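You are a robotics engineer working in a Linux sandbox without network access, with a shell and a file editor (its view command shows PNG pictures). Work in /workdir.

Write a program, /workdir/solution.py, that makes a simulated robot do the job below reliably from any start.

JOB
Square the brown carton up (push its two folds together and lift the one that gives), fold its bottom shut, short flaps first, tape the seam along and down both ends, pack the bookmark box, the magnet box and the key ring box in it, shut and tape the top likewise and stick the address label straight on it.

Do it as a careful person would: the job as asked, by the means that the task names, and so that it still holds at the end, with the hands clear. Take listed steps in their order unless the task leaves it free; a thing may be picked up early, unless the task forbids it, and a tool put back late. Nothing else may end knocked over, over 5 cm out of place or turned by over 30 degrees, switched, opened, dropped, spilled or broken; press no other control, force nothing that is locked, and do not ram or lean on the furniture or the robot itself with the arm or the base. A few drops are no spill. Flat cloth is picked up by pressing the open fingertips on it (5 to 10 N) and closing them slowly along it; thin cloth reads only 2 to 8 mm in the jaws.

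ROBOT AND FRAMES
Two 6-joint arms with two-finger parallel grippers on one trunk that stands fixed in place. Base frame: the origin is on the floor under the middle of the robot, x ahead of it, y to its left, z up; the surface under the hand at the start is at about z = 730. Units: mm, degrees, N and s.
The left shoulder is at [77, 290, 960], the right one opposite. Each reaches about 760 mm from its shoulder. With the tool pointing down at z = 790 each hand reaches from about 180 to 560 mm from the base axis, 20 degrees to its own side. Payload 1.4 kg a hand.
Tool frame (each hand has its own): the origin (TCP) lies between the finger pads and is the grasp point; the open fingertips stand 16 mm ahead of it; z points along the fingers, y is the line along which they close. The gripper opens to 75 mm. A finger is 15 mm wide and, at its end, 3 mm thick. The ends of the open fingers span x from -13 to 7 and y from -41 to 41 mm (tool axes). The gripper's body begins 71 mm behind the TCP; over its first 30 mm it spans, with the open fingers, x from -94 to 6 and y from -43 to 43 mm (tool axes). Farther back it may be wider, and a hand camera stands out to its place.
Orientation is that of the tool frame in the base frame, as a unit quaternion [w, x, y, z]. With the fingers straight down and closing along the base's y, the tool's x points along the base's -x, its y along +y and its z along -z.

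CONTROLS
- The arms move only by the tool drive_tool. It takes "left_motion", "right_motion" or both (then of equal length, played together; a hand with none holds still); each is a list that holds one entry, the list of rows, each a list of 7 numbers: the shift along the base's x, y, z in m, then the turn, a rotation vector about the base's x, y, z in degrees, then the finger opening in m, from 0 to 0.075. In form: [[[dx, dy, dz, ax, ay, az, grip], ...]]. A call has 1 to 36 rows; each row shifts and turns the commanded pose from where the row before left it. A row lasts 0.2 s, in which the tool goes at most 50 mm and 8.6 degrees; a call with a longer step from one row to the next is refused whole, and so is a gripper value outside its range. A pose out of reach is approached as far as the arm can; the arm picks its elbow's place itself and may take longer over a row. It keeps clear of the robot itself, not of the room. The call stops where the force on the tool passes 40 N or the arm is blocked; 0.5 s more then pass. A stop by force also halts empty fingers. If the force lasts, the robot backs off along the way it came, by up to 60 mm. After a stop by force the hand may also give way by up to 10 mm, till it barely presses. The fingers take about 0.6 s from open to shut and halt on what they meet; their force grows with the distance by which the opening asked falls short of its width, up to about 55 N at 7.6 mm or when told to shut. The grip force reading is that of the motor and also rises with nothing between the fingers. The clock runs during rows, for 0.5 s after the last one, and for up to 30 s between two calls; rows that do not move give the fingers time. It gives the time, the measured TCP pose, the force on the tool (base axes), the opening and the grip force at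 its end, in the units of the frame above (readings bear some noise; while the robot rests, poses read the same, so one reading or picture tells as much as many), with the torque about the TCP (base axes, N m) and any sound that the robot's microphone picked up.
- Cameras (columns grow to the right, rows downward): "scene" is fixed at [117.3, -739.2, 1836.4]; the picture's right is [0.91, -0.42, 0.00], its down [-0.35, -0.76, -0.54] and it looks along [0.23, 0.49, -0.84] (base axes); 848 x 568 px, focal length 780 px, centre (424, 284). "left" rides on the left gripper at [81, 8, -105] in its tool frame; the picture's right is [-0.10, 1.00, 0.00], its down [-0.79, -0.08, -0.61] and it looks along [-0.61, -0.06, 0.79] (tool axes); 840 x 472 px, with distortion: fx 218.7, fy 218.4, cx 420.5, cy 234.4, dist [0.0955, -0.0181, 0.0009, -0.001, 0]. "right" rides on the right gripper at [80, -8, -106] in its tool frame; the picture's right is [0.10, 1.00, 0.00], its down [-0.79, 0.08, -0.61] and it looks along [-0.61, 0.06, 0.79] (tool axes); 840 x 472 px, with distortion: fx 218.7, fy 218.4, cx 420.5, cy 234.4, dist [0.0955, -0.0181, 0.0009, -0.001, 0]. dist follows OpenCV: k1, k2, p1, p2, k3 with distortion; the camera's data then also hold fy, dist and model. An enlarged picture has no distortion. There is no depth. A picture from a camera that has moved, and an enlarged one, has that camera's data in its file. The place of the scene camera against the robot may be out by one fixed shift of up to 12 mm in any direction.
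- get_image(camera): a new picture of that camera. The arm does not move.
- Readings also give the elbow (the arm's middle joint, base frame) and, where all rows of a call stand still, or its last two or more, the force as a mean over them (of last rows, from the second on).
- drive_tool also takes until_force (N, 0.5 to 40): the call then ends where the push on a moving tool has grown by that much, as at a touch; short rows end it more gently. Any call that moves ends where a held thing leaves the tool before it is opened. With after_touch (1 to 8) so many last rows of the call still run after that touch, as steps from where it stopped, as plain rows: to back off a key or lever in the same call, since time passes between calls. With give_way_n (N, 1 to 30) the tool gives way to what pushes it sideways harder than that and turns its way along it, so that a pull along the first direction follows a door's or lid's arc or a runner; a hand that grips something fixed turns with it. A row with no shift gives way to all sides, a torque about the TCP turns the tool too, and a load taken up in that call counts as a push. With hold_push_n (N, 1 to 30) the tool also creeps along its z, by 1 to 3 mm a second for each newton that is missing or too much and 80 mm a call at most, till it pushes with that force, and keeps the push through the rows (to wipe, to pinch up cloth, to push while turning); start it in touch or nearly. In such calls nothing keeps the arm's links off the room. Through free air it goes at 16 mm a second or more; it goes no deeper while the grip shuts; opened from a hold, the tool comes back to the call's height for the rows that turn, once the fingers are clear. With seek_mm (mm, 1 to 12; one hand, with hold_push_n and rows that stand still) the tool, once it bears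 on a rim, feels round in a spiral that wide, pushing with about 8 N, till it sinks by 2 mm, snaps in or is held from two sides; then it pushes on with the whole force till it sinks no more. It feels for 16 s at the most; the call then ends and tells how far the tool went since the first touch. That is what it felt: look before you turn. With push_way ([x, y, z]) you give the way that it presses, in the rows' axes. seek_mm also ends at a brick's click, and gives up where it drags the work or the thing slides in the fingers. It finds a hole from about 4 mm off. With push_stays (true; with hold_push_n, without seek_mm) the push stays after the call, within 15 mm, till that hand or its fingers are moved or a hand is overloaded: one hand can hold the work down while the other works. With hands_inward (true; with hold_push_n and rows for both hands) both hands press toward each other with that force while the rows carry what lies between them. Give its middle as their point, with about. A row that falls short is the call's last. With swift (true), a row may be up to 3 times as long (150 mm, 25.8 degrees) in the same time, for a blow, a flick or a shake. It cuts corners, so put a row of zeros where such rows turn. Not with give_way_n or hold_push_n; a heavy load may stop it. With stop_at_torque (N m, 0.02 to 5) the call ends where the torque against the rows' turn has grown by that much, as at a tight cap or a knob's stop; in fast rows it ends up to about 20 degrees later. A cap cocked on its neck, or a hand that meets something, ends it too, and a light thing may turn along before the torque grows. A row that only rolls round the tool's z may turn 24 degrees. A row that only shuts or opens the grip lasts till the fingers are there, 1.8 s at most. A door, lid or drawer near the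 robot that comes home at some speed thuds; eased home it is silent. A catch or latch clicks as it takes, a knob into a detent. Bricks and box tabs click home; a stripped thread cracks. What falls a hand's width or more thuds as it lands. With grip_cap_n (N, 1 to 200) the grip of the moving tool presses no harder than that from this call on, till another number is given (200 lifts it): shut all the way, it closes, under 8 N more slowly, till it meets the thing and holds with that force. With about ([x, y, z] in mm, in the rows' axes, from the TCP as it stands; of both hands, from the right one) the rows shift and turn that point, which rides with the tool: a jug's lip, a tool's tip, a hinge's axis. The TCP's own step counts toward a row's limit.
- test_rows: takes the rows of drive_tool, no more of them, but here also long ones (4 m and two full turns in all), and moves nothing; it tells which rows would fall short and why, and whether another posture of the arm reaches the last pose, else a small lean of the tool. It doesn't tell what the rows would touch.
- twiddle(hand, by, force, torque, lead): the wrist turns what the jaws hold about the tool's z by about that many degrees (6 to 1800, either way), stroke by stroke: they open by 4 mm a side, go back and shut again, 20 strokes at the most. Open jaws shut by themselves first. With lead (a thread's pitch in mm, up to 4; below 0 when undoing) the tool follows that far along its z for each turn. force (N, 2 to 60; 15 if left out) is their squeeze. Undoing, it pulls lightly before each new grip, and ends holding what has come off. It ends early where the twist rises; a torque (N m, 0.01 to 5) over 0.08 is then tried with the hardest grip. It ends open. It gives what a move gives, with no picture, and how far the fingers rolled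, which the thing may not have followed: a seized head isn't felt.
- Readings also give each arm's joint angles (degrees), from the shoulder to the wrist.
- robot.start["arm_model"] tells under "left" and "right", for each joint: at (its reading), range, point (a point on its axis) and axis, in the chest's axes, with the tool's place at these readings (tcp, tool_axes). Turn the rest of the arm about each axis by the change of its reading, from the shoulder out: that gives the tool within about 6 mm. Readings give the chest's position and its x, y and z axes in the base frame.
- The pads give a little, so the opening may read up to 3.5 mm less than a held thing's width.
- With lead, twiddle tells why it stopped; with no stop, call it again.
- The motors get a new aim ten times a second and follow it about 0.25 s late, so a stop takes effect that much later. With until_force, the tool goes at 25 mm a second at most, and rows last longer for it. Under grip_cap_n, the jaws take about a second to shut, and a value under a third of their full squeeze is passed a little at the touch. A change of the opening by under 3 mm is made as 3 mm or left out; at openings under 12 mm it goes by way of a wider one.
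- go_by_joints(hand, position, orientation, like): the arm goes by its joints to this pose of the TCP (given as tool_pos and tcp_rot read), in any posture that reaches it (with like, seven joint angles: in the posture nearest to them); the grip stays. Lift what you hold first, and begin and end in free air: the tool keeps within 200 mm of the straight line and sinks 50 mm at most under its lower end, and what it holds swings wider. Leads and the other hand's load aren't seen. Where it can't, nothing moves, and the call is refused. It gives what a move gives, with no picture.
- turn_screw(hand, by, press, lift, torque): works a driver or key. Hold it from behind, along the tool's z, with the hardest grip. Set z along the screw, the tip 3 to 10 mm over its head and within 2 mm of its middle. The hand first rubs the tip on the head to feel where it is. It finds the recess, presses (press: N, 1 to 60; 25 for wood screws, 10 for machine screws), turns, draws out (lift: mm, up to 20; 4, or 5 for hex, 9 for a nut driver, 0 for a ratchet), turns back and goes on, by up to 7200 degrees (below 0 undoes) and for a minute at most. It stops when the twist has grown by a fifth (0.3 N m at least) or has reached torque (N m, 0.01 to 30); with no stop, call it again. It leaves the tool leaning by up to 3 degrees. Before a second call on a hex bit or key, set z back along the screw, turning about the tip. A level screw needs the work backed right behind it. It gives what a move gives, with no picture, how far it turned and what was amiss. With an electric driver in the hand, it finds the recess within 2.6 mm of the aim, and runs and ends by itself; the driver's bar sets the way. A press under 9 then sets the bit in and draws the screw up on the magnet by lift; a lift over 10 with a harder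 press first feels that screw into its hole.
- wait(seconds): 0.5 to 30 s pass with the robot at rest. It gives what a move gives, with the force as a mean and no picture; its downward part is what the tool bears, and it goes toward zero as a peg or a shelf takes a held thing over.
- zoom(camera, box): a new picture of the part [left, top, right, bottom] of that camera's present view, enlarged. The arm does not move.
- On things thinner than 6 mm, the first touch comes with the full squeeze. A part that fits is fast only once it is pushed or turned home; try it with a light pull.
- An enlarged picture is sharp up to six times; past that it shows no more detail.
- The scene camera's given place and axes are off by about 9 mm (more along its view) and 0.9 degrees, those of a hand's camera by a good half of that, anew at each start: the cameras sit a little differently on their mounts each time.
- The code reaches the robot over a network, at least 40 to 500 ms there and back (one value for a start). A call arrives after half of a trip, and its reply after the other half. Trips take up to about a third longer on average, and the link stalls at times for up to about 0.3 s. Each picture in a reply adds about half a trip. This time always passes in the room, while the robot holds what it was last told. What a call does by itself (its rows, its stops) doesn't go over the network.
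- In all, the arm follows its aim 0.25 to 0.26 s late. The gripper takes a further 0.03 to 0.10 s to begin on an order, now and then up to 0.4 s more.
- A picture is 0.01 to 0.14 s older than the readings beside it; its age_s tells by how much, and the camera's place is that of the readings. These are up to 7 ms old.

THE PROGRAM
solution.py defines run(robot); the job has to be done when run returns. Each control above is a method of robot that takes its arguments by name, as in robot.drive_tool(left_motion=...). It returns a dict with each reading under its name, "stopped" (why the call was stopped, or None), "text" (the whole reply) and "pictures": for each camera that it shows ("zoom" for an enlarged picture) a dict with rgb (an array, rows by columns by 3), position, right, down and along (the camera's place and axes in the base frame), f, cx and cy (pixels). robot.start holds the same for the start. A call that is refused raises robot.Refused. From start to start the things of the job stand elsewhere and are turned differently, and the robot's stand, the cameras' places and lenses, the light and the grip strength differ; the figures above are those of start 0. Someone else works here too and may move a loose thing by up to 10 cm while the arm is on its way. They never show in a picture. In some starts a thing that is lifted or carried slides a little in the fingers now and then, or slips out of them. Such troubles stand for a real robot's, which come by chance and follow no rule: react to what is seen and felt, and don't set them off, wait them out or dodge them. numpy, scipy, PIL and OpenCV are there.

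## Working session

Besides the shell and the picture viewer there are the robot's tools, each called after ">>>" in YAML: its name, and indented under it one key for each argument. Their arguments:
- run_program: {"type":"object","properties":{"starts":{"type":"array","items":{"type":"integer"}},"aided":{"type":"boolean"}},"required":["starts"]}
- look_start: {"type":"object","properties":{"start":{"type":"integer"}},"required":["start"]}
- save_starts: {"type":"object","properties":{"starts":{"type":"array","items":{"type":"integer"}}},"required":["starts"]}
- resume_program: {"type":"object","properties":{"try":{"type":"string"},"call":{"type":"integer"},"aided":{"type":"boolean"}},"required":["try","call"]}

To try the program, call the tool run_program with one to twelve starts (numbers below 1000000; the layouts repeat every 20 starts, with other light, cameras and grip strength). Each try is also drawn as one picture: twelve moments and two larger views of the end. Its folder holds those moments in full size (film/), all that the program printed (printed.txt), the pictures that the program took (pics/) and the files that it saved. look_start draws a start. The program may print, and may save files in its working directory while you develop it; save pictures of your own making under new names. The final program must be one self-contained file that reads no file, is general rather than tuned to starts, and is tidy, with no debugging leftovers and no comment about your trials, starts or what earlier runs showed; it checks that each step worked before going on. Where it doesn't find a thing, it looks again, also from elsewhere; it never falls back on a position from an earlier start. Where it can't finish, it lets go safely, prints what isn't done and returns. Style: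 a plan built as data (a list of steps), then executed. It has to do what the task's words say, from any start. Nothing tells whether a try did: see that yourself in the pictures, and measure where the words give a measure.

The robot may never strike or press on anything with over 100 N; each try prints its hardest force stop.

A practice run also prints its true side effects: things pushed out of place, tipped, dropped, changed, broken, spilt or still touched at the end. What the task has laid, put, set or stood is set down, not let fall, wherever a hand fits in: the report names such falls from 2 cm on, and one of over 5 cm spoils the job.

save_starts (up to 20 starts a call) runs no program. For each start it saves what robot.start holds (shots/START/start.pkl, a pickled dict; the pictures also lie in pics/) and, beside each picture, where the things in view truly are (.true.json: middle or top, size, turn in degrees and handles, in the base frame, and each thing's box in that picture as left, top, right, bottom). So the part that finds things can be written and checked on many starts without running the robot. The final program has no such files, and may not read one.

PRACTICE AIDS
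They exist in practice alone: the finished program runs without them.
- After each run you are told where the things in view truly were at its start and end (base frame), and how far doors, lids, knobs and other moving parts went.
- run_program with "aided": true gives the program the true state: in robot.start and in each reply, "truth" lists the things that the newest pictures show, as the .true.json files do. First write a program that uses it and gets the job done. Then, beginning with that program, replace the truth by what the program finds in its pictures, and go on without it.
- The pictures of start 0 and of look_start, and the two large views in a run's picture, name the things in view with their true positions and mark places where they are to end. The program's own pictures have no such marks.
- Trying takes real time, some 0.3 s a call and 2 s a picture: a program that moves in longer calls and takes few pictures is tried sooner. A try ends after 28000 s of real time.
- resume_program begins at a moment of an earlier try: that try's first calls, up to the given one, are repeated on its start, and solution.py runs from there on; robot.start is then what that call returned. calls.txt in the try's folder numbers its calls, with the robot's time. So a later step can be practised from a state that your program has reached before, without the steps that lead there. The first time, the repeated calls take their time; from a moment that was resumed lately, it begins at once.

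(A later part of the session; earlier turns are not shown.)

View /workdir/start0/pics/000_scene.png

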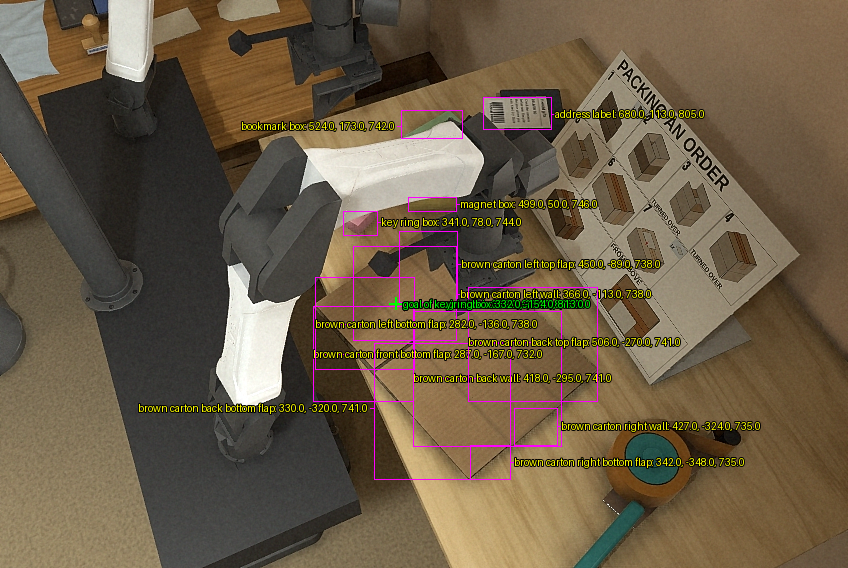

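```bash
cd /workdir; dev/L 200; ls runs/039_start7 runs/039_start7/film runs/039_start7/pics; python3 dev/mont.py 039 film 4 .5
```

```text
#2 start t=130 L[ 381.5  -17.2 1021.9] F[-1.3  0.6 -1.2] g50 R[ 393.5 -138.8 1025. ] F[-1.2  0.8 -1.6] g50 in[382, -77, 906] y-86 w88 b:72,73,-1,-2 t:-0,0,0,1
#5 hold t=138 L[457.7  11.4 970.7] F[-1.4  0.4  0. ] g50 R[344.4 -86.2 921.5] F[ 0.4 -0.6  2.4] g75 in[382, -76, 906] y-86 w88 b:85,96,-1,-2 t:-0,0,0,1
#6 pinch t=139 L[458.6  11.  970.6] F[-1.6  1.  -0.5] g2 in[382, -76, 906] y-86 w88 b:85,96,-1,0 t:-0,0,0,1
#7 42 t=141 L[420.1   8.6 956.8] F[ 1.8 -0.7  1.4] g2 in[382, -76, 906] y-86 w88 b:84,96,-1,41 t:-0,0,0,1
#8 A beside t=146 L[406.1   6.7 938.9] F[-0.1  1.1  2. ] g2 R[267.3 -85.  986.2] F[0.6 0.2 0.7] g0 in[380, -76, 906] y-86 w88 b:87,89,-1,63 t:-0,0,0,1
#9 near30 t=148 R[316.6 -80.9 975.4] F[-5.6 -2.5  2.8] g0 in[394, -72, 906] y-83 w88 b:87,89,15,64 t:-0,0,-2,2
#10 near50 t=150 R[321.1 -80.1 961.5] F[-7.4 -1.3  5.2] g0 in[397, -72, 906] y-82 w88 b:87,89,21,64 t:-0,0,-3,2
#11 near82 t=152 L[443.9  17.4 962.8] F[6.5 2.6 0.3] g3 R[328.1 -80.6 938.7] F[-8.3 -1.6  9.6] g0 in[412, -70, 907] y-80 w88 b:87,88,26,36 t:-0,0,-7,2
#12 press t=154 R[327.4 -80.5 936.6] F[-7.9 -2.1 10.6] g0 in[412, -70, 907] y-80 w88 b:87,88,26,36 t:-0,0,-7,2
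#13 open t=155 L[436.5  12.8 964. ] F[ 0.2  1.1 -0.4] g34 in[437, -66, 906] y-76 w89 b:85,88,21,42 t:0,0,-2,3
#14 B off t=156 L[416.7  76.  976.4] F[ 2.7  0.7 -1.4] g34 in[457, -18, 906] y-50 w89 b:84,87,12,36 t:0,0,-0,2
#17 far60 t=161 L[400.8  -5.9 969.3] F[ 3.4  5.3 11. ] g53 in[443, -30, 907] y-50 w89 b:84,86,22,32 t:0,0,9,1
#18 far82 t=163 L[399.1  -8.3 955.2] F[ 2.1  7.7 16.5] g53 in[434, -37, 904] y-50 w90 b:84,85,26,31 t:0,0,18,1
#21 press t=167 L[382.8 -12.6 935.9] F[ 0.3  4.5 11.1] g54 in[435, -27, 906] y-43 w90 b:84,85,6,30 t:0,0,6,1
#21 held t=167 L[382.8 -12.6 935.9] F[ 0.3  4.5 11.1] g54 R[349.4 -95.  962.7] F[-0.1 -3.4 -8.2] g0 in[435, -27, 906] y-43 w90 b:84,85,6,30 t:0,0,6,1
#23 x t=171 L[383.1 -13.9 928.8] F[-3.7  1.2 13.4] g53 R[ 201.4 -538.9 1004.7] F[ 1.  -0.6  1.3] g0 in[437, -25, 906] y-43 w90 b:91,86,-1,36 t:0,0,4,3
runs/039_start7:
calls.txt
film
film.png
log.txt
pics
printed.txt
rec.pkl
solution.py

runs/039_start7/film:
00_127s.png
01_131s.png
02_131s.png
03_138s.png
04_146s.png
05_146s.png
06_154s.png
07_154s.png
08_163s.png
09_171s.png
10_171s.png
11_171s.png

runs/039_start7/pics:
109_left.json
109_left.png
110_scene.json
110_scene.png
135_scene.json
135_scene.png
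/workdir/runs/039_start7 12 (1696, 852)
```

View /workdir/w/a.png

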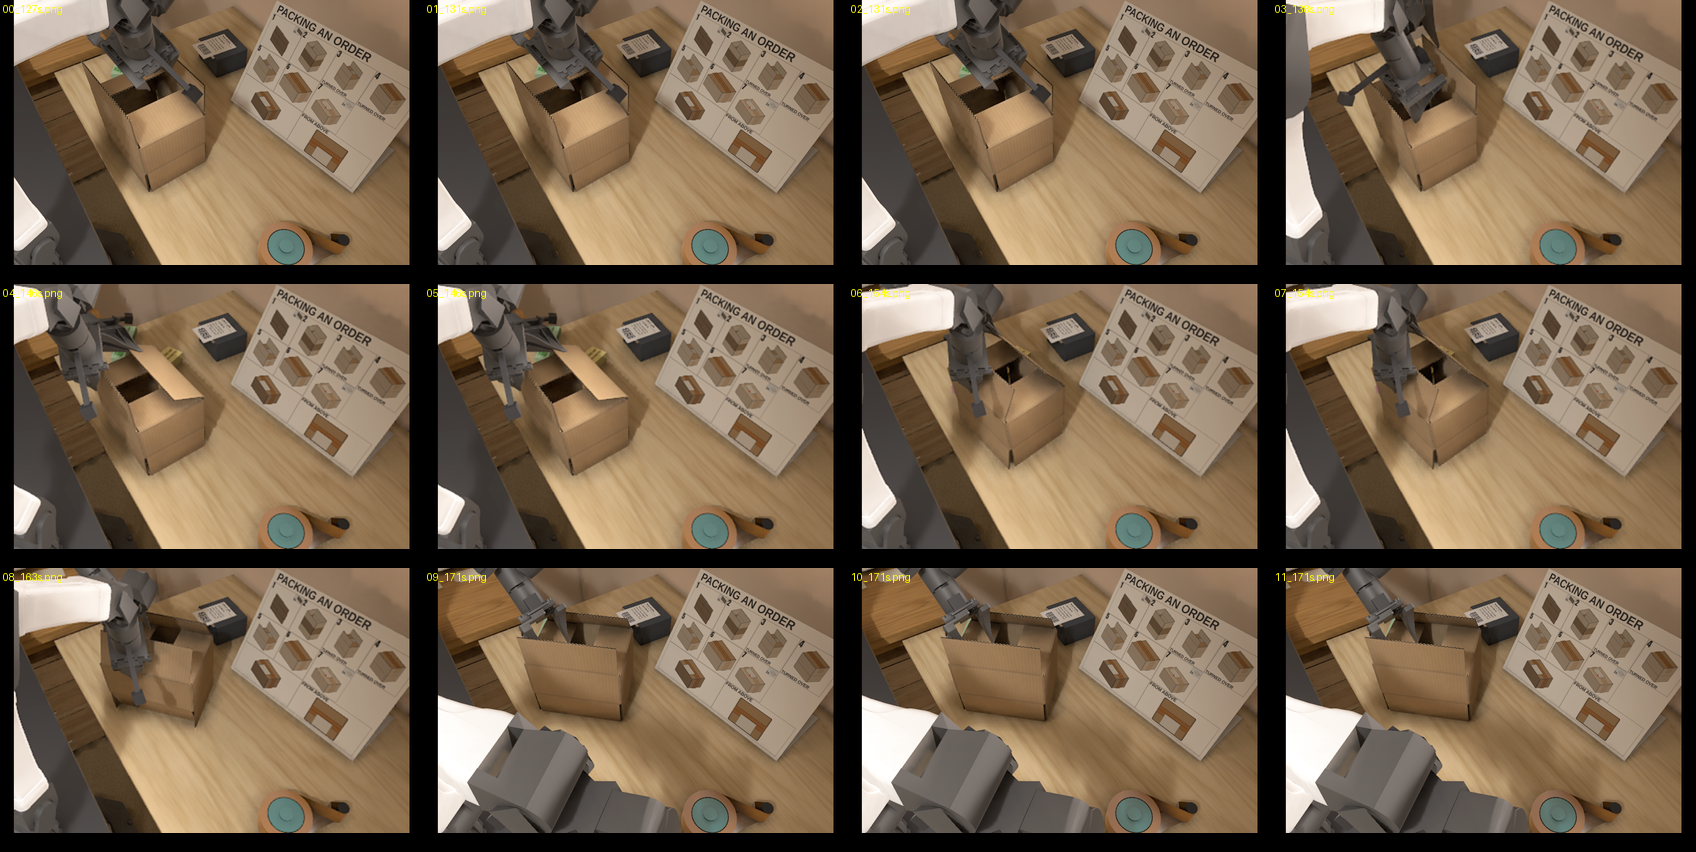

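```bash
cd /workdir/dev; cat > g6.py <<'EOF'
from kin import *
exec(open('lib.py').read().replace("_log=open('log.txt','w')","import sys;_log=sys.stdout").replace("_rec=open('rec.pkl','wb')",""))
exec(open('c3.py').read())
import itertools
# corner pinch of long flap k (+1 far, -1 near) by hand h
def pose(h,c,Q,k,phi,ga,roll,r=58,u=86,lag=0):
    s=1 if h=='left' else -1
    M=Q@Ry(-k*phi); R=Q@Ry(-k*(phi-lag))@tool(-90*s,ga,roll); return c+Q@[k*81.7,s*u,0]+M@[0,0,r],R
for zh in (912,835):
  for h,k in (('left',1),('right',-1),('left',-1),('right',1)):
    print('hinge z',zh,h,'far' if k>0 else 'near')
    for x,y in((380,-80),(380,0),(440,0),(440,-80)):
        row=[]
        for yaw in(-30,-15,0,15,30,45,60):
            c=V(x,y,zh); Q=Rz(yaw); best=(-99,0,0)
            for ga in(50,60,70,80,90):
                for roll in(0,180):
                    m=99
                    for phi in(0,20,40,55,70):
                        p,R=pose(h,c,Q,k,phi,ga,roll); m=min(m,slack(h,p,R,0,()))
                        if m<best[0]: break
                    if m>best[0]: best=(m,ga,roll)
            row.append('%3d:%4.0f/%d/%-3d'%(yaw,*best))
        print('  ',x,y,*row)
EOF
python3 g6.py
```

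```text
hinge z 912 left far
   380 -80 -30: -47/50/180 -15:  20/60/180   0:  27/50/0    15:  26/50/0    30:  31/50/0    45:  32/60/0    60:  26/70/0  
   380 0 -30: -42/50/180 -15:   9/50/180   0:  19/70/0    15:  12/50/0    30:  15/50/0    45:  24/50/0    60:  21/60/0  
   440 0 -30: -61/50/180 -15: -38/60/180   0:  28/60/0    15:  23/50/0    30:  24/50/0    45:  30/50/0    60:  31/60/0  
   440 -80 -30: -66/50/180 -15: -20/90/0     0:  29/60/0    15:  30/50/0    30:  34/50/0    45:  35/50/0    60:  28/70/0  
hinge z 912 right near
   380 -80 -30:  12/50/0   -15:   4/70/0     0: -32/80/180  15: -48/90/180  30: -48/50/0    45: -58/60/0    60: -45/90/180
   380 0 -30:  20/70/0   -15:  14/80/0     0:   6/90/0    15: -45/80/180  30: -50/60/0    45: -51/60/180  60: -49/90/180
   440 0 -30:  22/70/0   -15:  13/80/0     0:   5/90/0    15: -48/50/180  30: -58/50/180  45: -48/90/180  60: -68/90/180
   440 -80 -30:  13/80/0   -15:   6/90/0     0: -42/80/180  15: -48/60/0    30: -55/50/180  45: -46/90/180  60: -65/90/180
hinge z 912 left near
   380 -80 -30: -46/50/180 -15:   2/90/0     0:  10/80/0    15:  19/70/0    30:  29/60/0    45:  34/50/0    60:  27/50/0  
   380 0 -30: -50/60/0   -15: -45/80/180   0:   6/90/0    15:  14/80/0    30:  20/70/0    45:  27/50/0    60:  16/50/0  
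   440 0 -30: -58/50/180 -15: -48/50/180   0:   5/90/0    15:  13/80/0    30:  22/70/0    45:  32/60/0    60:  29/50/0  
   440 -80 -30: -49/70/180 -15: -20/90/0     0:  16/90/0    15:  25/80/0    30:  28/70/0    45:  35/50/0    60:  34/50/0  
hinge z 912 right far
   380 -80 -30:   2/50/0   -15:  13/60/180   0:  23/50/180  15: -23/50/180  30: -40/50/0    45: -57/50/180  60: -70/50/180
   380 0 -30:  15/50/0   -15:  12/50/0     0:  19/70/0    15:   9/50/180  30: -42/50/180  45: -60/50/0    60: -75/50/0  
   440 0 -30:  24/50/0   -15:  23/50/0     0:  28/60/0    15: -38/60/180  30: -61/50/180  45: -78/50/0    60: -91/50/0  
   440 -80 -30:  12/50/0   -15:  17/70/0     0:  14/60/180  15: -39/50/180  30: -58/50/0    45: -77/50/180  60: -82/50/0  
hinge z 835 left far
   380 -80 -30: -42/50/180 -15:  20/60/180   0:   5/50/0    15:   5/50/0    30:  -5/50/0    45:  -6/50/0    60: -11/50/0  
   380 0 -30: -35/50/0   -15:  24/50/180   0:   8/70/180  15: -29/50/0    30: -23/50/0    45: -10/50/0    60: -11/50/0  
   440 0 -30: -54/50/0   -15: -32/50/180   0:  16/60/180  15:   2/50/0    30:   4/50/0    45:  15/50/0    60:  22/50/0  
   440 -80 -30: -60/50/0   -15:   8/80/0     0:  15/50/0    15:  12/50/0    30:  17/50/0    45:  27/50/0    60:  18/50/0  
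hinge z 835 right near
   380 -80 -30:  12/50/0   -15:   8/70/0     0: -22/80/180  15: -39/90/180  30: -55/90/180  45: -52/50/180  60: -49/90/180
   380 0 -30:  17/60/0   -15:  14/50/0     0:   1/80/0    15: -36/80/180  30: -45/50/180  45: -57/60/180  60: -52/90/180
   440 0 -30:  15/60/0   -15:  13/80/0     0:   2/80/0    15: -39/50/180  30: -51/70/180  45: -52/90/180  60: -72/90/180
   440 -80 -30:  13/50/0   -15:   7/70/0     0: -33/80/180  15: -53/90/180  30: -50/60/180  45: -50/90/180  60: -68/90/180
hinge z 835 left near
   380 -80 -30: -43/60/180 -15:   2/90/0     0:  10/80/0    15:  19/70/0    30:  21/50/0    45:  14/50/0    60:  -5/50/0  
   380 0 -30: -45/50/180 -15: -36/80/180   0:   1/80/0    15:  14/50/0    30:  17/60/0    45:  14/50/0    60:  -5/50/0  
   440 0 -30: -51/70/180 -15: -39/50/180   0:   2/80/0    15:  13/80/0    30:  15/60/0    45:  24/50/0    60:  13/50/0  
   440 -80 -30: -35/90/180 -15: -20/90/0     0:   7/80/0    15:  16/70/0    30:  25/60/0    45:  30/50/0    60:  17/50/0  
hinge z 835 right far
   380 -80 -30: -44/50/0   -15: -26/80/180   0:  17/60/180  15:  12/50/180  30: -34/50/0    45: -53/50/180  60: -63/60/0  
   380 0 -30: -23/50/0   -15: -29/50/0     0:   8/70/180  15:  24/50/180  30: -35/50/0    45: -52/50/0    60: -72/60/0  
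   440 0 -30:   4/50/0   -15:   2/50/0     0:  16/60/180  15: -32/50/180  30: -54/50/0    45: -71/50/0    60: -84/50/0  
   440 -80 -30: -29/50/0   -15:   5/70/180   0:  23/60/180  15: -32/50/0    30: -50/50/0    45: -71/60/0    60: -76/50/0  
```

```bash
cd /workdir/dev; python3 - <<'EOF'
s=open('c7.py').read()
s=s[:s.index('def longs')]+'''def longs(b,ga=78):
    c,Q=upright(b); RA=Q@tool(0,15); pa=c+Q@[-35,0,47]-RA@TIP
    def B(k,phi,back=0,g=0):
        M=Q@Ry(-k*phi); R=M@tool(-90,ga if k>0 else 82); return (c+Q@[k*81.7,86,51]+M@[0,0,58]-back*R[:,2],R,g)
    def on(k,phi,lift,u,r=55): co,si=cs(phi); return c+Q@[k*(81.7-r*si+lift*co),u,51+r*co+lift*si]
    travel(b,right=(pa+[0,0,115],RA,75),left=B(1,0,70,50)); b.go(dict(right=(pa+[0,0,35],),left=B(1,0,0,50)),dict(right=(pa+[0,0,-5],),v=10),tag='hold')
    b.go(dict(left=B(1,0)),tag='pinch')
    b.go(*[dict(left=B(1,f)) for f in(10,20,30,42)],w=5,tag='42')
    RP=Q@Ry(-10)@tool(90,20); A=lambda phi,lift,up=0:(on(1,phi,lift,-45,62)-RP@TIP+[0,0,up],RP,0)
    b.go(dict(right=(pa+Q@[-10,0,110],)),dict(left=B(1,54)),dict(left=B(1,66),right=A(66,5,70)),dict(right=A(66,5,10)),dict(right=A(66,-2),v=5),tag='A on')
    b.go(dict(left=B(1,66,0,26)),lax=True,tag='open'); b.go(dict(left=B(1,66,70,26)),tag='B off')
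    b.go(dict(right=A(78,0)),dict(right=A(90,-1)),v=8,tag='far90'); press(b,'right',6)
    c,Q=upright(b)
    travel(b,left=B(-1,0,70,50)); b.go(dict(left=B(-1,0,0,50))); b.go(dict(left=B(-1,0)),tag='pinch')
    b.go(*[dict(left=B(-1,f)) for f in(10,20,30,42)],w=5,tag='42'); b.go(*[dict(left=B(-1,f)) for f in(54,68)],w=5,tag='68'); b.look()
    b.go(*[dict(left=B(-1,f)) for f in(54,38)],w=5,tag='38')
    b.go(dict(left=B(-1,38,0,34)),lax=True,tag='open'); b.go(dict(left=B(-1,38,70,34)),tag='B off')
    c,Q=upright(b)
    RN=Q@Ry(-8)@tool(-90,42); N=lambda phi,lift,up=0:(on(-1,phi,lift,70)+Q@[27,0,up]-RN@TIP,RN,54)
    travel(b,left=N(36,20,45)); b.go(dict(left=N(36,15)))
    for a,e in((36,60),(60,88)): b.go(*[dict(left=N(f,1)) for f in np.linspace(a,e,4)[1:]],v=8,tag=f'near{e}')
    press(b,'left',10); shift(b,'right',[0,0,50]); press(b,'left',14); b.show('held')
'''
open('c7.py','w').write(s)
EOF
./mk c1.py c3.py c4.py c5.py c6.py c7.py t20.py; ./dry 033_start7 0; cat /tmp/dry/log.txt | cut -c1-150
```

```text
dry ok
#2 start t=134 L[388.7 -10.5 897.6] F[ 1.  -1.1  3.2] g30 R[ 398.  -149.4  895.7] F[-0.2  0.8  2.5] g30 in[382.0, -77.0, 906.0] y-86 w88 b:129,135,-1,
  >> None 3 
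  >> None 4 
  >> hold 5 
#5 hold t=134 L[458.2  10.8 970. ] F[ 1.  -1.1  3.2] g50 R[346.3 -82.9 919.2] F[-0.2  0.8  2.5] g75 in[382.0, -77.0, 906.0] y-86 w88 b:129,135,-1,-2 t
  >> pinch 6 
#6 pinch t=134 L[458.2  10.8 970. ] F[ 1.  -1.1  3.2] g0 in[382.0, -77.0, 906.0] y-86 w88 b:129,135,-1,-2 t:-0,0,0,2
  >> 42 7 
#7 42 t=134 L[419.5   8.2 955.1] F[ 1.  -1.1  3.2] g0 in[382.0, -77.0, 906.0] y-86 w88 b:129,135,-1,-2 t:-0,0,0,2
  >> A on 8 
#8 A on t=134 L[405.4   7.2 935.6] F[ 1.  -1.1  3.2] g0 R[ 407.1 -126.6  951.2] F[-0.2  0.8  2.5] g0 in[382.0, -77.0, 906.0] y-86 w88 b:129,135,-1,-2 
  >> open 9 
#9 open t=134 L[405.4   7.2 935.6] F[ 1.  -1.1  3.2] g26 in[382.0, -77.0, 906.0] y-86 w88 b:129,135,-1,-2 t:-0,0,0,2
  >> B off 10 
#10 B off t=134 L[387.5  74.7 941.5] F[ 1.  -1.1  3.2] g26 in[382.0, -77.0, 906.0] y-86 w88 b:129,135,-1,-2 t:-0,0,0,2
  >> far90 11 
#11 far90 t=134 R[ 402.6 -126.9  926.8] F[-0.2  0.8  2.5] g0 in[382.0, -77.0, 906.0] y-86 w88 b:129,135,-1,-2 t:-0,0,0,2
  >> press 12 
#12 press t=134 R[ 402.6 -126.9  926.8] F[-0.2  0.8  2.5] g0 in[382.0, -77.0, 906.0] y-86 w88 b:129,135,-1,-2 t:-0,0,0,2
  >> None 13 
  >> None 14 
  >> pinch 15 
#15 pinch t=134 L[295.2  -0.2 970. ] F[ 1.  -1.1  3.2] g0 in[382.0, -77.0, 906.0] y-86 w88 b:129,135,-1,-2 t:-0,0,0,2
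  >> 42 16 
#16 42 t=134 L[333.9   2.4 955.1] F[ 1.  -1.1  3.2] g0 in[382.0, -77.0, 906.0] y-86 w88 b:129,135,-1,-2 t:-0,0,0,2
  >> 68 17 
#17 68 t=134 L[348.9   3.4 933.7] F[ 1.  -1.1  3.2] g0 in[382.0, -77.0, 906.0] y-86 w88 b:129,135,-1,-2 t:-0,0,0,2
  >> 38 19 
#19 38 t=134 L[330.8   2.2 957.7] F[ 1.  -1.1  3.2] g0 in[382.0, -77.0, 906.0] y-86 w88 b:129,135,-1,-2 t:-0,0,0,2
  >> open 20 
#20 open t=134 L[330.8   2.2 957.7] F[ 1.  -1.1  3.2] g34 in[382.0, -77.0, 906.0] y-86 w88 b:129,135,-1,-2 t:-0,0,0,2
  >> B off 21 
#21 B off t=134 L[332.2  71.8 965.4] F[ 1.  -1.1  3.2] g34 in[382.0, -77.0, 906.0] y-86 w88 b:129,135,-1,-2 t:-0,0,0,2
  >> None 22 
  >> None 23 
  >> near60 24 
#24 near60 t=134 L[367.8  -2.8 954.1] F[ 1.  -1.1  3.2] g54 in[382.0, -77.0, 906.0] y-86 w88 b:129,135,-1,-2 t:-0,0,0,2
  >> near88 25 
#25 near88 t=134 L[375.5  -2.3 928.7] F[ 1.  -1.1  3.2] g54 in[382.0, -77.0, 906.0] y-86 w88 b:129,135,-1,-2 t:-0,0,0,2
  >> press 26 
#26 press t=134 L[375.5  -2.3 928.7] F[ 1.  -1.1  3.2] g54 in[382.0, -77.0, 906.0] y-86 w88 b:129,135,-1,-2 t:-0,0,0,2
  >> None 27 
  >> press 28 
#28 press t=134 L[375.5  -2.3 928.7] F[ 1.  -1.1  3.2] g54 in[382.0, -77.0, 906.0] y-86 w88 b:129,135,-1,-2 t:-0,0,0,2
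#28 held t=134 L[375.5  -2.3 928.7] F[ 1.  -1.1  3.2] g54 R[ 402.6 -126.9  976.8] F[-0.2  0.8  2.5] g0 in[382.0, -77.0, 906.0] y-86 w88 b:129,135,-1,-
  >> None 29 
#30 x t=134 L[375.5  -2.3 928.7] F[ 1.  -1.1  3.2] g54 R[ 170. -540. 1020.] F[-0.2  0.8  2.5] g0 in[382.0, -77.0, 906.0] y-86 w88 b:129,135,-1,-2 t:-0
```

>>> resume_program:
  try: "032_start7"
  call: 78
  aided: true

```text
start 7: the program ran to its end; ended at 185 s after 30 calls; force stops 0; side effects: order carton back bottom is still touched; order carton front bottom is still touched; picture: runs/040_start7/film.png
truly, at the start (base frame, mm): brown carton middle [443.0, -89.0, 732.0], turned -87.0 degrees; bookmark box middle [459.0, 279.0, 742.0], turned 51.0 degrees; brown carton inside top [399.0, -92.0, 813.0], turned -87.0 degrees; magnet box middle [523.0, 127.0, 746.0], turned 24.0 degrees; key ring box middle [373.0, 126.0, 744.0], turned -145.0 degrees; address label middle [695.0, 114.0, 805.0], turned -94.0 degrees; brown carton left bottom flap middle [354.0, -64.0, 738.0], turned to 0.0 degrees (shut 90.0, open 0.0); brown carton front bottom flap middle [352.0, -94.0, 732.0], turned to 0.0 degrees (shut 90.0, open 0.0); brown carton left wall middle [441.0, -59.0, 738.0], turned to 2.0 degrees (shut 90.0, open 0.0); brown carton back bottom flap middle [361.0, -254.0, 741.0], turned to 0.0 degrees (shut 90.0, open 0.0); brown carton right bottom flap middle [367.0, -284.0, 735.0], turned to -0.0 degrees (shut 90.0, open 0.0); brown carton back wall middle [452.0, -249.0, 741.0], turned to 178.0 degrees (shut 90.0, open 0.0); brown carton left top flap middle [529.0, -54.0, 738.0], turned to 0.0 degrees (shut 90.0, open 0.0); brown carton front top flap middle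 [534.0, -84.0, 732.0], turned to 0.0 degrees (shut 90.0, open 0.0); brown carton right wall middle [454.0, -279.0, 735.0], turned to 2.0 degrees (shut 90.0, open 0.0); chipboard gift tag middle [170.0, 690.0, 761.0], turned 6.0 degrees
truly, at the end (base frame, mm): brown carton middle [303.0, -83.0, 861.0], turned -87.0 degrees; bookmark box middle [459.0, 279.0, 742.0], turned 51.0 degrees; brown carton inside top [384.0, -79.0, 906.0], turned -87.0 degrees; magnet box middle [523.0, 127.0, 746.0], turned 24.0 degrees; address label middle [695.0, 114.0, 805.0], turned -94.0 degrees; brown carton left bottom flap middle [380.0, -9.0, 908.0], turned to 90.0 degrees (shut 90.0, open 0.0); brown carton back bottom flap middle [428.0, -79.0, 927.0], turned to 68.6 degrees (shut 90.0, open 0.0); brown carton front bottom flap middle [343.0, -81.0, 912.0], turned to 90.3 degrees (shut 90.0, open 0.0); brown carton left wall middle [378.0, 32.0, 861.0], turned to 89.0 degrees (shut 90.0, open 0.0); brown carton back wall middle [466.0, -77.0, 861.0], turned to 91.0 degrees (shut 90.0, open 0.0); brown carton right bottom flap middle [389.0, -151.0, 908.0], turned to 90.0 degrees (shut 90.0, open 0.0); brown carton left top flap middle [378.0, 32.0, 774.0], turned to -0.0 degrees (shut 90.0, open 0.0); brown carton right wall middle [391.0, -192.0, 861.0], turned to 89.0 degrees (shut 90.0, open 0.0); brown carton back top flap middle [465.0, -77.0, 770.0], turned to 1.0 degrees (shut 90.0, open 0.0); brown carton front top flap middle [303.0, -83.0, 770.0], turned to 1.2 degrees (shut 90.0, open 0.0); brown carton right top flap middle [390.0, -191.0, 774.0], turned to 0.4 degrees (shut 90.0, open 0.0)
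truly, parts that move: brown carton left bottom flap turns from 90 (shut) to 0 (open) degrees: 0 at the start, 0 to 90 on the way, 90 at the end; brown carton front bottom flap turns from 90 (shut) to 0 (open) degrees: 0 at the start, -1 to 90.3 on the way, 90.3 at the end; brown carton left wall turns from 90 (shut) to 0 (open) degrees: 2 at the start, 2 to 89.3 on the way, 89 at the end; brown carton back bottom flap turns from 90 (shut) to 0 (open) degrees: 0 at the start, -1.5 to 90.3 on the way, 68.6 at the end; brown carton right bottom flap turns from 90 (shut) to 0 (open) degrees: -0 at the start, -0 to 96.2 on the way, 90 at the end; brown carton back wall turns from 90 (shut) to 0 (open) degrees: 178 at the start, 90.7 to 178 on the way, 91 at the end; brown carton left top flap turns from 90 (shut) to 0 (open) degrees: 0 at the start, 0 to 0 on the way, -0 at the end; brown carton front top flap turns from 90 (shut) to 0 (open) degrees: 0 at the start, -1.3 to 1.2 on the way, 1.2 at the end
```

```bash
cd /workdir; dev/L 170
```

```text
#2 start t=130 L[ 381.5  -17.2 1021.9] F[-1.3  0.6 -1.2] g50 R[ 393.5 -138.8 1025. ] F[-1.2  0.8 -1.6] g50 in[382, -77, 906] y-86 w88 b:72,73,-1,-2 t:-0,0,0,1
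#5 hold t=138 L[457.8  11.1 970.6] F[-1.   0.4  0.2] g50 R[344.4 -86.4 921.2] F[ 0.4 -0.7  2.4] g75 in[382, -77, 906] y-86 w88 b:86,96,-1,-2 t:-0,0,0,1
#6 pinch t=139 L[459.1  11.1 971.2] F[-1.8  1.5  0. ] g2 in[382, -76, 906] y-86 w88 b:86,96,-1,0 t:-0,0,0,1
#7 42 t=141 L[419.3   8.3 957.4] F[1.2 0.6 2. ] g2 in[381, -76, 906] y-86 w88 b:84,96,-1,41 t:-0,0,0,2
#8 A on t=148 L[404.8   7.3 935.9] F[ 0.6 -0.6 -0.2] g2 R[ 412.7 -125.8  956.8] F[-0.1 -0.1  8.5] g0 in[381, -76, 906] y-86 w88 b:87,89,-1,66 t:-0,0,0,2
#9 open t=148 L[405.    8.1 936.6] F[ 0.5  0.1 -0.5] g26 in[381, -76, 906] y-86 w88 b:87,89,-1,67 t:-0,0,0,2
#10 B off t=150 L[386.7  75.1 942.2] F[ 0.7 -0.5 -1.4] g26 in[381, -76, 906] y-86 w88 b:87,89,-1,67 t:-0,0,0,2
#11 far90 t=151 R[ 408.7 -125.3  933.3] F[-0.4 -0.3 12.4] g0 in[383, -76, 906] y-86 w88 b:90,90,-1,90 t:-0,0,-1,3
#12 press t=154 R[ 408.7 -125.3  933.8] F[-0.6 -0.6  7.8] g0 in[383, -76, 906] y-86 w88 b:90,90,-1,90 t:-0,0,-1,3
#15 pinch t=158 L[295.4   5.5 970.2] F[ 0.3 -0.9  0.9] g2 in[383, -76, 906] y-86 w88 b:90,90,-1,90 t:-0,0,-1,3
#16 42 t=161 L[334.5   4.4 957. ] F[-0.4 -0.1  1.7] g2 in[385, -80, 906] y-86 w89 b:90,90,39,90 t:-0,0,-0,3
#17 68 t=163 L[350.5   5.2 936.4] F[-0.5 -0.2  2.1] g2 in[385, -80, 906] y-86 w89 b:90,90,65,90 t:-0,0,-0,2
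#19 38 t=165 L[331.8   4.4 958.8] F[ 2.6 -0.9  0.6] g2 in[385, -79, 906] y-87 w89 b:90,90,36,90 t:-0,0,1,2
#20 open t=166 L[331.3   5.1 957.8] F[ 1.1 -1.7 -1.3] g34 in[385, -79, 906] y-87 w89 b:90,90,32,90 t:-0,0,1,2
#21 B off t=167 L[333.9  74.1 965.2] F[-0.6 -0.9 -0.4] g34 in[385, -79, 906] y-87 w89 b:90,90,32,90 t:-0,0,1,2
#24 near60 t=173 L[362.3  -3.5 958.2] F[-2.   0.7  4.4] g54 in[386, -79, 906] y-87 w89 b:90,90,55,90 t:-0,0,-0,2
#25 near88 t=175 L[374.1 -10.7 939. ] F[-2.4  0.3  7.3] g54 in[388, -79, 906] y-87 w89 b:90,90,82,90 t:-0,0,-1,2
#26 press t=177 L[382.6 -12.1 933.5] F[-0.5  0.7  7.2] g54 in[388, -79, 906] y-87 w89 b:90,90,90,90 t:-0,0,-1,2
#28 press t=180 L[396.9 -21.3 932.9] F[-0.8  0.1 13.1] g54 in[384, -79, 906] y-87 w89 b:90,90,90,70 t:-0,0,1,2
#28 held t=180 L[396.9 -21.3 932.9] F[-0.8  0.1 13.1] g54 R[ 402.8 -129.1  974.3] F[-0.4  0.4 -1. ] g0 in[384, -79, 906] y-87 w89 b:90,90,90,70 t:-0,0,1,2
#30 x t=185 L[397.7 -22.4 932.5] F[ 0.2  1.9 14. ] g54 R[ 166.5 -543.8 1013.8] F[ 0.5 -0.2  1.1] g0 in[384, -79, 906] y-87 w89 b:90,90,90,69 t:-0,0,1,1
```

```bash
cd /workdir; cat dev/g1.py; cat dev/u.py; cat dev/an.py; ls -t w | head -40; python3 - <<'EOF'
import sys; sys.path.insert(0,'dev')
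from lay import *
for s in range(20):
    T=truth(s)
    for n,t in T.items():
        if 'gun' in n: print(s,{k:v for k,v in t.items() if k not in('box','name')})
EOF
```

```text
from kin import *
def tool(az,tilt=0,roll=0): return Rz(az)@Ry(-tilt)@DOWN@Rz(roll)
O=np.array([142,-51,0.]); N0=np.array([[0,1,0],[0,0,-1],[-1,0,0.]])
def margin(hand,c,top,h,Rg,G):
    Q=Rz(h-90); worst=99; low=1e9
    for s,dz,psi in((122,-45,0),(122,11,0),(60,11,10),(0,11,25),(-60,11,40),(-122,11,50),(-122,-45,55),(-135,-70,30)):
        R=Q@N0@Rz(psi); o=np.array([*c,top])+Q@[s,0,dz]; p=o+R@(G-O)
        q,m=ik(hand,p,R@Rg); worst=min(worst,m)
        if q is not None:
            for w in fk(hand,q,True)[2][2:4]:
                if np.hypot(max(w[0]-140,0),max(w[2]-893,0))<50: worst=min(worst,-1)
    return worst
for name,Rg,G in(('fin t0',tool(0),[-65,-17,0]),('fin t30',tool(0,30),[-42,-17,0]),('fin t40',tool(0,40),[-40,-17,3]),('cam t0',tool(0,0,180),[-30,-17,0]),('cam t30',tool(0,30,180),[-40,-17,0]),('cam t45',tool(0,45,180),[-40,-17,0])):
  print(name)
  for c in((320,0),(380,0),(440,0),(500,0),(320,-100),(380,-100),(440,-100),(380,-200),(440,-200)):
    print('  ',c,' '.join('%d:%d/%d'%(h,*[margin('right',c,t,h,Rg,np.array(G,float)) for t in(837,917)]) for h in range(-30,181,15) if min(margin('right',c,t,h,Rg,np.array(G,float)) for t in(837,917))>0))
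from kin import *
import json,cv2,glob,os
exec(open('/workdir/dev/cam.py').read())
def pic(f):
    c=json.load(open(f.replace('.png','.json'))); c={k:(np.array(v) if isinstance(v,list) else v) for k,v in c.items()}
    c['rgb']=cv2.imread(f)[...,::-1].copy(); return c
def ray(c,u,v):
    return unit(np.array(c['along'])+np.array(c['right'])*(u-c['cx'])/c['f']+np.array(c['down'])*(v-c['cy'])/c.get('fy',c['f']))
def atz(c,u,v,z):
    d=ray(c,u,v); return c['position']+d*(z-c['position'][2])/d[2]
def save(im,n='a'): cv2.imwrite(f'/workdir/w/{n}.png',np.ascontiguousarray(im[...,::-1]))
from kin import *
import pickle,glob,os,sys
def recs(run=None):
    d=sorted(glob.glob('/workdir/runs/*'),key=os.path.getmtime)[-1] if run is None else glob.glob(f'/workdir/runs/{run}*')[0]
    f=open(glob.glob(d+'/**/rec.pkl',recursive=True)[0],'rb'); o=[]
    while True:
        try: o.append(pickle.load(f))
        except EOFError: return o
a.png
lay.png
b.png
m16.png
m12.png
m8.png
m4.png
m0.png
18 {'centre': [368.0, -621.0, 759.0], 'size': [307.0, 125.0, 58.0], 'yaw': 2.0, 'tilt': 0, 'foot_top_z': [730.0, 788.0], 'handles': [[275.0, -641.0, 759.0]]}
```

```bash
cd /workdir/dev; cat > g7.py <<'EOF'
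from kin import *
exec(open('lib.py').read().replace("_log=open('log.txt','w')","import sys;_log=sys.stdout").replace("_rec=open('rec.pkl','wb')",""))
exec(open('c3.py').read())
O=np.array([142,-51,0.]); N0=np.array([[0,1,0],[0,0,-1],[-1,0,0.]])
def margin(hand,c,top,h,Rg,G,path):
    Q=Rz(h-90); worst=99
    for s,dz,psi in path:
        R=Q@N0@Rz(psi); o=np.array([*c,top])+Q@[s,0,dz]; p=o+R@(G-O)
        worst=min(worst,slack(hand,p,R@Rg,20,()))
        if worst<0: break
    return worst
path=((122,-45,5),(122,11,5),(0,11,15),(-122,11,15),(-160,-50,15))
for name,Rg,G in(('fin t0',tool(0),[-65,-17,0]),('fin t30',tool(0,30),[-42,-17,0]),('fin t50',tool(0,50),[-40,-17,3]),('cam t0',tool(0,0,180),[-30,-17,0]),('cam t30',tool(0,30,180),[-40,-17,0]),('cam t45',tool(0,45,180),[-40,-17,0])):
  print(name)
  for c in((340,0),(400,0),(340,-100),(400,-100),(460,-100),(400,-200)):
    o=[]
    for h in range(-180,181,15):
        m=[margin('right',c,t,h,Rg,np.array(G,float),path) for t in(837,917)]
        if min(m)>0: o.append('%d:%d/%d'%(h,*m))
    print('  ',c,*o)
EOF
python3 g7.py; ls ../runs/*/pics/*zoom*.png | head -30
```

```text
fin t0
   (340, 0)
   (400, 0)
   (340, -100)
   (400, -100)
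   (460, -100)
   (400, -200)
fin t30
   (340, 0)
   (400, 0)
   (340, -100)
   (400, -100)
   (460, -100)
   (400, -200) 75:11/6
fin t50
   (340, 0)
   (400, 0)
   (340, -100)
   (400, -100)
   (460, -100)
   (400, -200)
cam t0
   (340, 0) -15:0/0 0:7/11 15:7/18 30:13/23 45:4/31 60:3/26 75:6/17 105:1/4
   (400, 0) -15:6/6 0:15/17 15:16/27 30:18/33 45:19/40 60:15/29 75:11/21 90:8/13 105:1/1
   (340, -100) 30:8/19 45:4/20
   (400, -100) -30:1/1 -15:3/11 0:4/16 15:10/21 30:17/30 45:13/23 60:2/14
   (460, -100) -30:6/6 -15:14/17 0:16/26 15:17/32 30:19/40 45:14/28 60:10/20 75:6/13 90:1/1
   (400, -200) 0:2/16 15:13/23 30:7/18
cam t30
   (340, 0) 15:32/15 30:39/39 45:43/49 60:43/54 75:33/42 90:26/20
   (400, 0) 15:36/12 30:45/45 45:56/56 60:47/49 75:36/25
   (340, -100) 0:26/13 15:28/34 30:35/41 45:39/51 60:28/44 75:20/30 90:20/4
   (400, -100) 0:32/21 15:38/39 30:46/48 45:41/53 60:30/41 75:23/20
   (460, -100) 0:36/17 15:44/44 30:55/55 45:46/50 60:35/29
   (400, -200) -15:27/20 0:31/36 15:39/44 30:37/52 45:26/42 60:20/24
cam t45
   (340, 0) 45:44/24 60:48/27 75:38/12
   (400, 0) 45:48/27 60:42/10
   (340, -100) 15:28/6 30:40/21 45:48/30 60:42/23 75:32/9
   (400, -100) 15:32/9 30:45/26 45:48/27 60:38/14
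   (460, -100) 30:48/27 45:42/16
   (400, -200) 0:32/11 15:43/24 30:48/29 45:40/19 60:27/0
../runs/002_start3/pics/001_zoom.png
../runs/002_start3/pics/002_zoom.png
../runs/002_start3/pics/003_zoom.png
../runs/002_start3/pics/004_zoom.png
../runs/002_start3/pics/005_zoom.png
../runs/002_start3/pics/006_zoom.png
../runs/002_start3/pics/007_zoom.png
../runs/002_start3/pics/008_zoom.png
../runs/004_start10/pics/003_zoom.png
../runs/004_start10/pics/006_zoom.png
../runs/004_start10/pics/011_zoom.png
../runs/004_start10/pics/013_zoom.png
../runs/004_start10/pics/017_zoom.png
../runs/004_start10/pics/019_zoom.png
../runs/012_start7/pics/013_zoom.png
../runs/014_start10/pics/005_zoom.png
../runs/014_start10/pics/007_zoom.png
../runs/014_start10/pics/009_zoom.png
../runs/014_start10/pics/012_zoom.png
../runs/014_start10/pics/014_zoom.png
../runs/015_start7/pics/030_zoom.png
../runs/015_start7/pics/036_zoom.png
```

```bash
cd /workdir; python3 dev/mont.py 002 pics 4 .5 0:8
```

```text
/workdir/runs/002_start3 8 (1696, 568)
```

View /workdir/w/a.png

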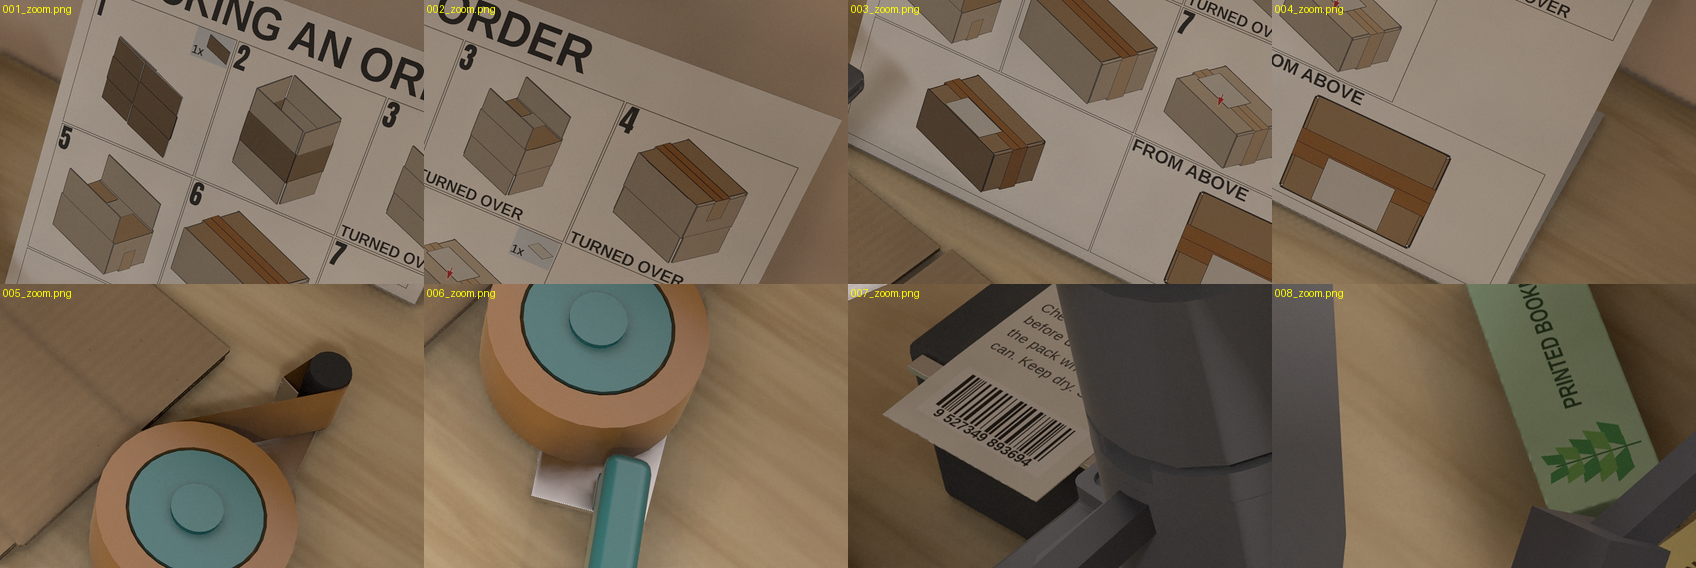

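```bash
cd /workdir/dev; cat > c8.py <<'EOF'
ROLLER=V(142,-51,0); N0=np.array([[0,1,0],[0,0,-1],[-1,0,0.]])
GP,GR=V(-42,-17,2),tool(0,26,180)
def gun(b):
    t=[t for n,t in b.truth.items() if 'gun' in n][0]; return t
def take_gun(b):
    b.zoom_at(V(439,-498,759),250); t=gun(b); print(t); c=V(*t['centre']); Q=Rz(t['yaw']); h='right'
    G=V(-60,-17,0); at=lambda Q,up,g:{h:(c+Q@G+[0,0,up],Q@tool(0),g)}
    travel(b,**at(Q,110,60)); b.go(at(Q,0,60),tag='at handle'); b.go(at(Q,0,0),grip_cap_n=200,tag='grip')
    Q1=Rz(45); b.go(at(Q,15,0),v=8,tag='lift'); b.zoom_at(c,250); print(gun(b)); b.go(at(Q1,15,0),at(Q1,0,0),v=8,w=5,tag='turned'); b.go(at(Q1,0,60)); b.go(at(Q1,120,60))
    b.zoom_at(c,250); t=gun(b); print(t); c=V(*t['centre']); Q=Rz(t['yaw'])
    at=lambda up,g:{h:(c+Q@GP+[0,0,up],Q@GR,g)}
    travel(b,**at(110,60)); b.go(at(0,60),tag='at handle'); b.go(at(0,0),tag='grip'); b.look('right'); b.go(at(120,0),v=15,tag='lift'); b.zoom_at(c+[0,0,120],250); print(gun(b))
def gunpose(c,Q,u,dz,psi,w=0):
    R=Q@Rz(-90)@N0@Rz(psi); o=c+Q@[w,u,52.7+dz]; return (o+R@(GP-ROLLER),R@GR,0)
EOF
cat > t21.py <<'EOF'
def run(robot):
    b=Bot(robot); b.g['left']=54; b.look(); b.show('start'); c,Q=upright(b)
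    RN=Q@tool(-90,42); p=c+Q@[0,75,52]-RN@TIP
    b.go(dict(left=(p+[0,0,1],RN,34)),v=4,w=3,tag='level'); b.go(dict(left=(*loaded('left',p,RN,[0,0,-12]),34)),v=4,tag='lean')
    shift(b,'right',[0,0,70],tag='R off'); travel(b,right=PARK['right']); b.look(); b.show('x')
    take_gun(b)
    travel(b,right=gunpose(c,Q,-200,20,5),tag='up'); b.go(dict(right=gunpose(c,Q,-155,-40,5)),tag='beside'); b.look(); b.zoom_at(c+[0,-110,80],250); print(gun(b)); b.look('left'); b.look('right')
EOF
./mk c1.py c3.py c4.py c5.py c6.py c7.py c8.py t21.py; ./dry 040_start7 -3; grep -v '>>' /tmp/dry/log.txt | cut -c1-110|tail -5; sed -n 20,40p ../runs/040_start7/calls.txt | cut -c1-100; tail -32 ../runs/040_start7/calls.txt | cut -c1-80 | tail -8
```

```text
DRY FAIL RuntimeError('unreachable goal None right [ 397.9 -517.2  871. ] [-44.7  14.7 123.8  23.3  71.1 135.4]') [36, 395, 387, 149]
#10 grip t=178 R[ 380.  -518.1  759. ] F[-0.9  0.5 -1. ] g0 in[384.0, -79.0, 906.0] y-87 w89 b:90,90,90,77 t:-
#11 lift t=178 R[ 380.  -518.1  774. ] F[-0.9  0.5 -1. ] g0 in[384.0, -79.0, 906.0] y-87 w89 b:90,90,90,77 t:-
{'name': 'teal tape gun', 'centre': [439, -498, 759], 'yaw': 3}
#13 turned t=178 R[ 408.6 -552.4  759. ] F[-0.9  0.5 -1. ] g0 in[384.0, -79.0, 906.0] y-87 w89 b:90,90,90,77 t
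{'name': 'teal tape gun', 'centre': [439, -498, 759], 'yaw': 3}
20 38.1 s drive_tool
21 39.2 s drive_tool
22 40.9 s drive_tool
23 42.5 s drive_tool
24 44.2 s drive_tool
25 45.9 s drive_tool
26 47.5 s drive_tool
27 48.4 s drive_tool
28 51.0 s drive_tool
29 52.9 s drive_tool
30 54.2 s drive_tool
31 55.6 s drive_tool
32 55.8 s get_image
33 57.9 s drive_tool
34 59.6 s drive_tool
35 61.2 s drive_tool
36 61.3 s get_image
37 61.6 s get_image
38 61.8 s get_image
39 65.0 s drive_tool
40 69.8 s drive_tool
101 171.2 s drive_tool
102 172.9 s drive_tool
103 174.7 s drive_tool
104 177.0 s drive_tool
105 178.2 s drive_tool
106 180.5 s drive_tool
107 185.2 s drive_tool
108 185.3 s get_image
```

```bash
cd /workdir/dev; sed -i "s/print(t); c=V(\*t\['centre'\]); Q=Rz(t\['yaw'\])\$/print(t); c=V(*t['centre']); Q=Q1 if DRY else Rz(t['yaw'])/" c8.py; ./mk c1.py c3.py c4.py c5.py c6.py c7.py c8.py t21.py; ./dry 040_start7 -4; grep -v '>>' /tmp/dry/log.txt | cut -c1-110|tail -3
```

```text
dry ok
#23 up t=177 R[ 397.7 -297.6 1120. ] F[-0.1  0.2  7.8] g0 in[388.0, -79.0, 906.0] y-87 w89 b:90,90,90,90 t:-0,
#24 beside t=177 R[ 395.2 -252.7 1060. ] F[-0.1  0.2  7.8] g0 in[388.0, -79.0, 906.0] y-87 w89 b:90,90,90,90 t
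{'name': 'teal tape gun', 'centre': [439, -498, 759], 'yaw': 3}
```

>>> resume_program:
  try: "040_start7"
  call: 104
  aided: true

```text
start 7: the program crashed; ended at 187 s after 8 calls; force stops 0; side effects: order carton back bottom is still touched; order carton front bottom is still touched; picture: runs/041_start7/film.png
truly, at the start (base frame, mm): brown carton middle [443.0, -89.0, 732.0], turned -87.0 degrees; bookmark box middle [459.0, 279.0, 742.0], turned 51.0 degrees; brown carton inside top [399.0, -92.0, 813.0], turned -87.0 degrees; magnet box middle [523.0, 127.0, 746.0], turned 24.0 degrees; key ring box middle [373.0, 126.0, 744.0], turned -145.0 degrees; address label middle [695.0, 114.0, 805.0], turned -94.0 degrees; brown carton left bottom flap middle [354.0, -64.0, 738.0], turned to 0.0 degrees (shut 90.0, open 0.0); brown carton front bottom flap middle [352.0, -94.0, 732.0], turned to 0.0 degrees (shut 90.0, open 0.0); brown carton left wall middle [441.0, -59.0, 738.0], turned to 2.0 degrees (shut 90.0, open 0.0); brown carton back bottom flap middle [361.0, -254.0, 741.0], turned to 0.0 degrees (shut 90.0, open 0.0); brown carton right bottom flap middle [367.0, -284.0, 735.0], turned to -0.0 degrees (shut 90.0, open 0.0); brown carton back wall middle [452.0, -249.0, 741.0], turned to 178.0 degrees (shut 90.0, open 0.0); brown carton left top flap middle [529.0, -54.0, 738.0], turned to 0.0 degrees (shut 90.0, open 0.0); brown carton front top flap middle [534.0, -84.0, 732.0], turned to 0.0 degrees (shut 90.0, open 0.0); brown carton right wall middle [454.0, -279.0, 735.0], turned to 2.0 degrees (shut 90.0, open 0.0); chipboard gift tag middle [170.0, 690.0, 761.0], turned 6.0 degrees
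truly, at the end (base frame, mm): brown carton middle [305.0, -83.0, 861.0], turned -87.0 degrees; bookmark box middle [459.0, 279.0, 742.0], turned 51.0 degrees; brown carton inside top [386.0, -78.0, 906.0], turned -87.0 degrees; magnet box middle [523.0, 127.0, 746.0], turned 24.0 degrees; address label middle [695.0, 114.0, 805.0], turned -94.0 degrees; brown carton left bottom flap middle [382.0, -9.0, 908.0], turned to 90.0 degrees (shut 90.0, open 0.0); brown carton left wall middle [380.0, 32.0, 861.0], turned to 88.9 degrees (shut 90.0, open 0.0); brown carton back bottom flap middle [428.0, -79.0, 912.0], turned to 90.0 degrees (shut 90.0, open 0.0); brown carton front bottom flap middle [345.0, -81.0, 912.0], turned to 90.3 degrees (shut 90.0, open 0.0); brown carton back wall middle [468.0, -77.0, 861.0], turned to 91.1 degrees (shut 90.0, open 0.0); brown carton right bottom flap middle [391.0, -151.0, 908.0], turned to 90.0 degrees (shut 90.0, open 0.0); brown carton back top flap middle [466.0, -77.0, 770.0], turned to 2.4 degrees (shut 90.0, open 0.0); brown carton front top flap middle [304.0, -83.0, 770.0], turned to -0.3 degrees (shut 90.0, open 0.0); brown carton right wall middle [393.0, -191.0, 861.0], turned to 88.9 degrees (shut 90.0, open 0.0); brown carton right top flap middle [393.0, -191.0, 774.0], turned to 0.4 degrees (shut 90.0, open 0.0); label feeder middle [720.0, 112.0, 767.0], turned -94.0 degrees
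truly, parts that move: brown carton left bottom flap turns from 90 (shut) to 0 (open) degrees: 0 at the start, 0 to 90 on the way, 90 at the end; brown carton front bottom flap turns from 90 (shut) to 0 (open) degrees: 0 at the start, -1 to 90.3 on the way, 90.3 at the end; brown carton left wall turns from 90 (shut) to 0 (open) degrees: 2 at the start, 2 to 89.3 on the way, 88.9 at the end; brown carton back bottom flap turns from 90 (shut) to 0 (open) degrees: 0 at the start, -1.5 to 90.3 on the way, 90 at the end; brown carton right bottom flap turns from 90 (shut) to 0 (open) degrees: -0 at the start, -0 to 96.2 on the way, 90 at the end; brown carton back wall turns from 90 (shut) to 0 (open) degrees: 178 at the start, 90.7 to 178 on the way, 91.1 at the end; brown carton left top flap turns from 90 (shut) to 0 (open) degrees: 0 at the start, 0 to 0 on the way, -0 at the end; brown carton front top flap turns from 90 (shut) to 0 (open) degrees: 0 at the start, -1.3 to 0.7 on the way, -0.3 at the end
Traceback (most recent call last):
  File "solution.py", line 395, in run
    take_gun(b)
    ~~~~~~~~^^^
  File "solution.py", line 381, in take_gun
    b.zoom_at(V(439,-498,759),250); t=gun(b); print(t); c=V(*t['centre']); Q=Rz(t['yaw']); h='right'
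                                      ~~~^^^
  File "solution.py", line 379, in gun
    t=[t for n,t in b.truth.items() if 'gun' in n][0]; return t
      ~~~~~~~~~~~~~~~~~~~~~~~~~~~~~~~~~~~~~~~~~~~~^^^
IndexError: list index out of range
```

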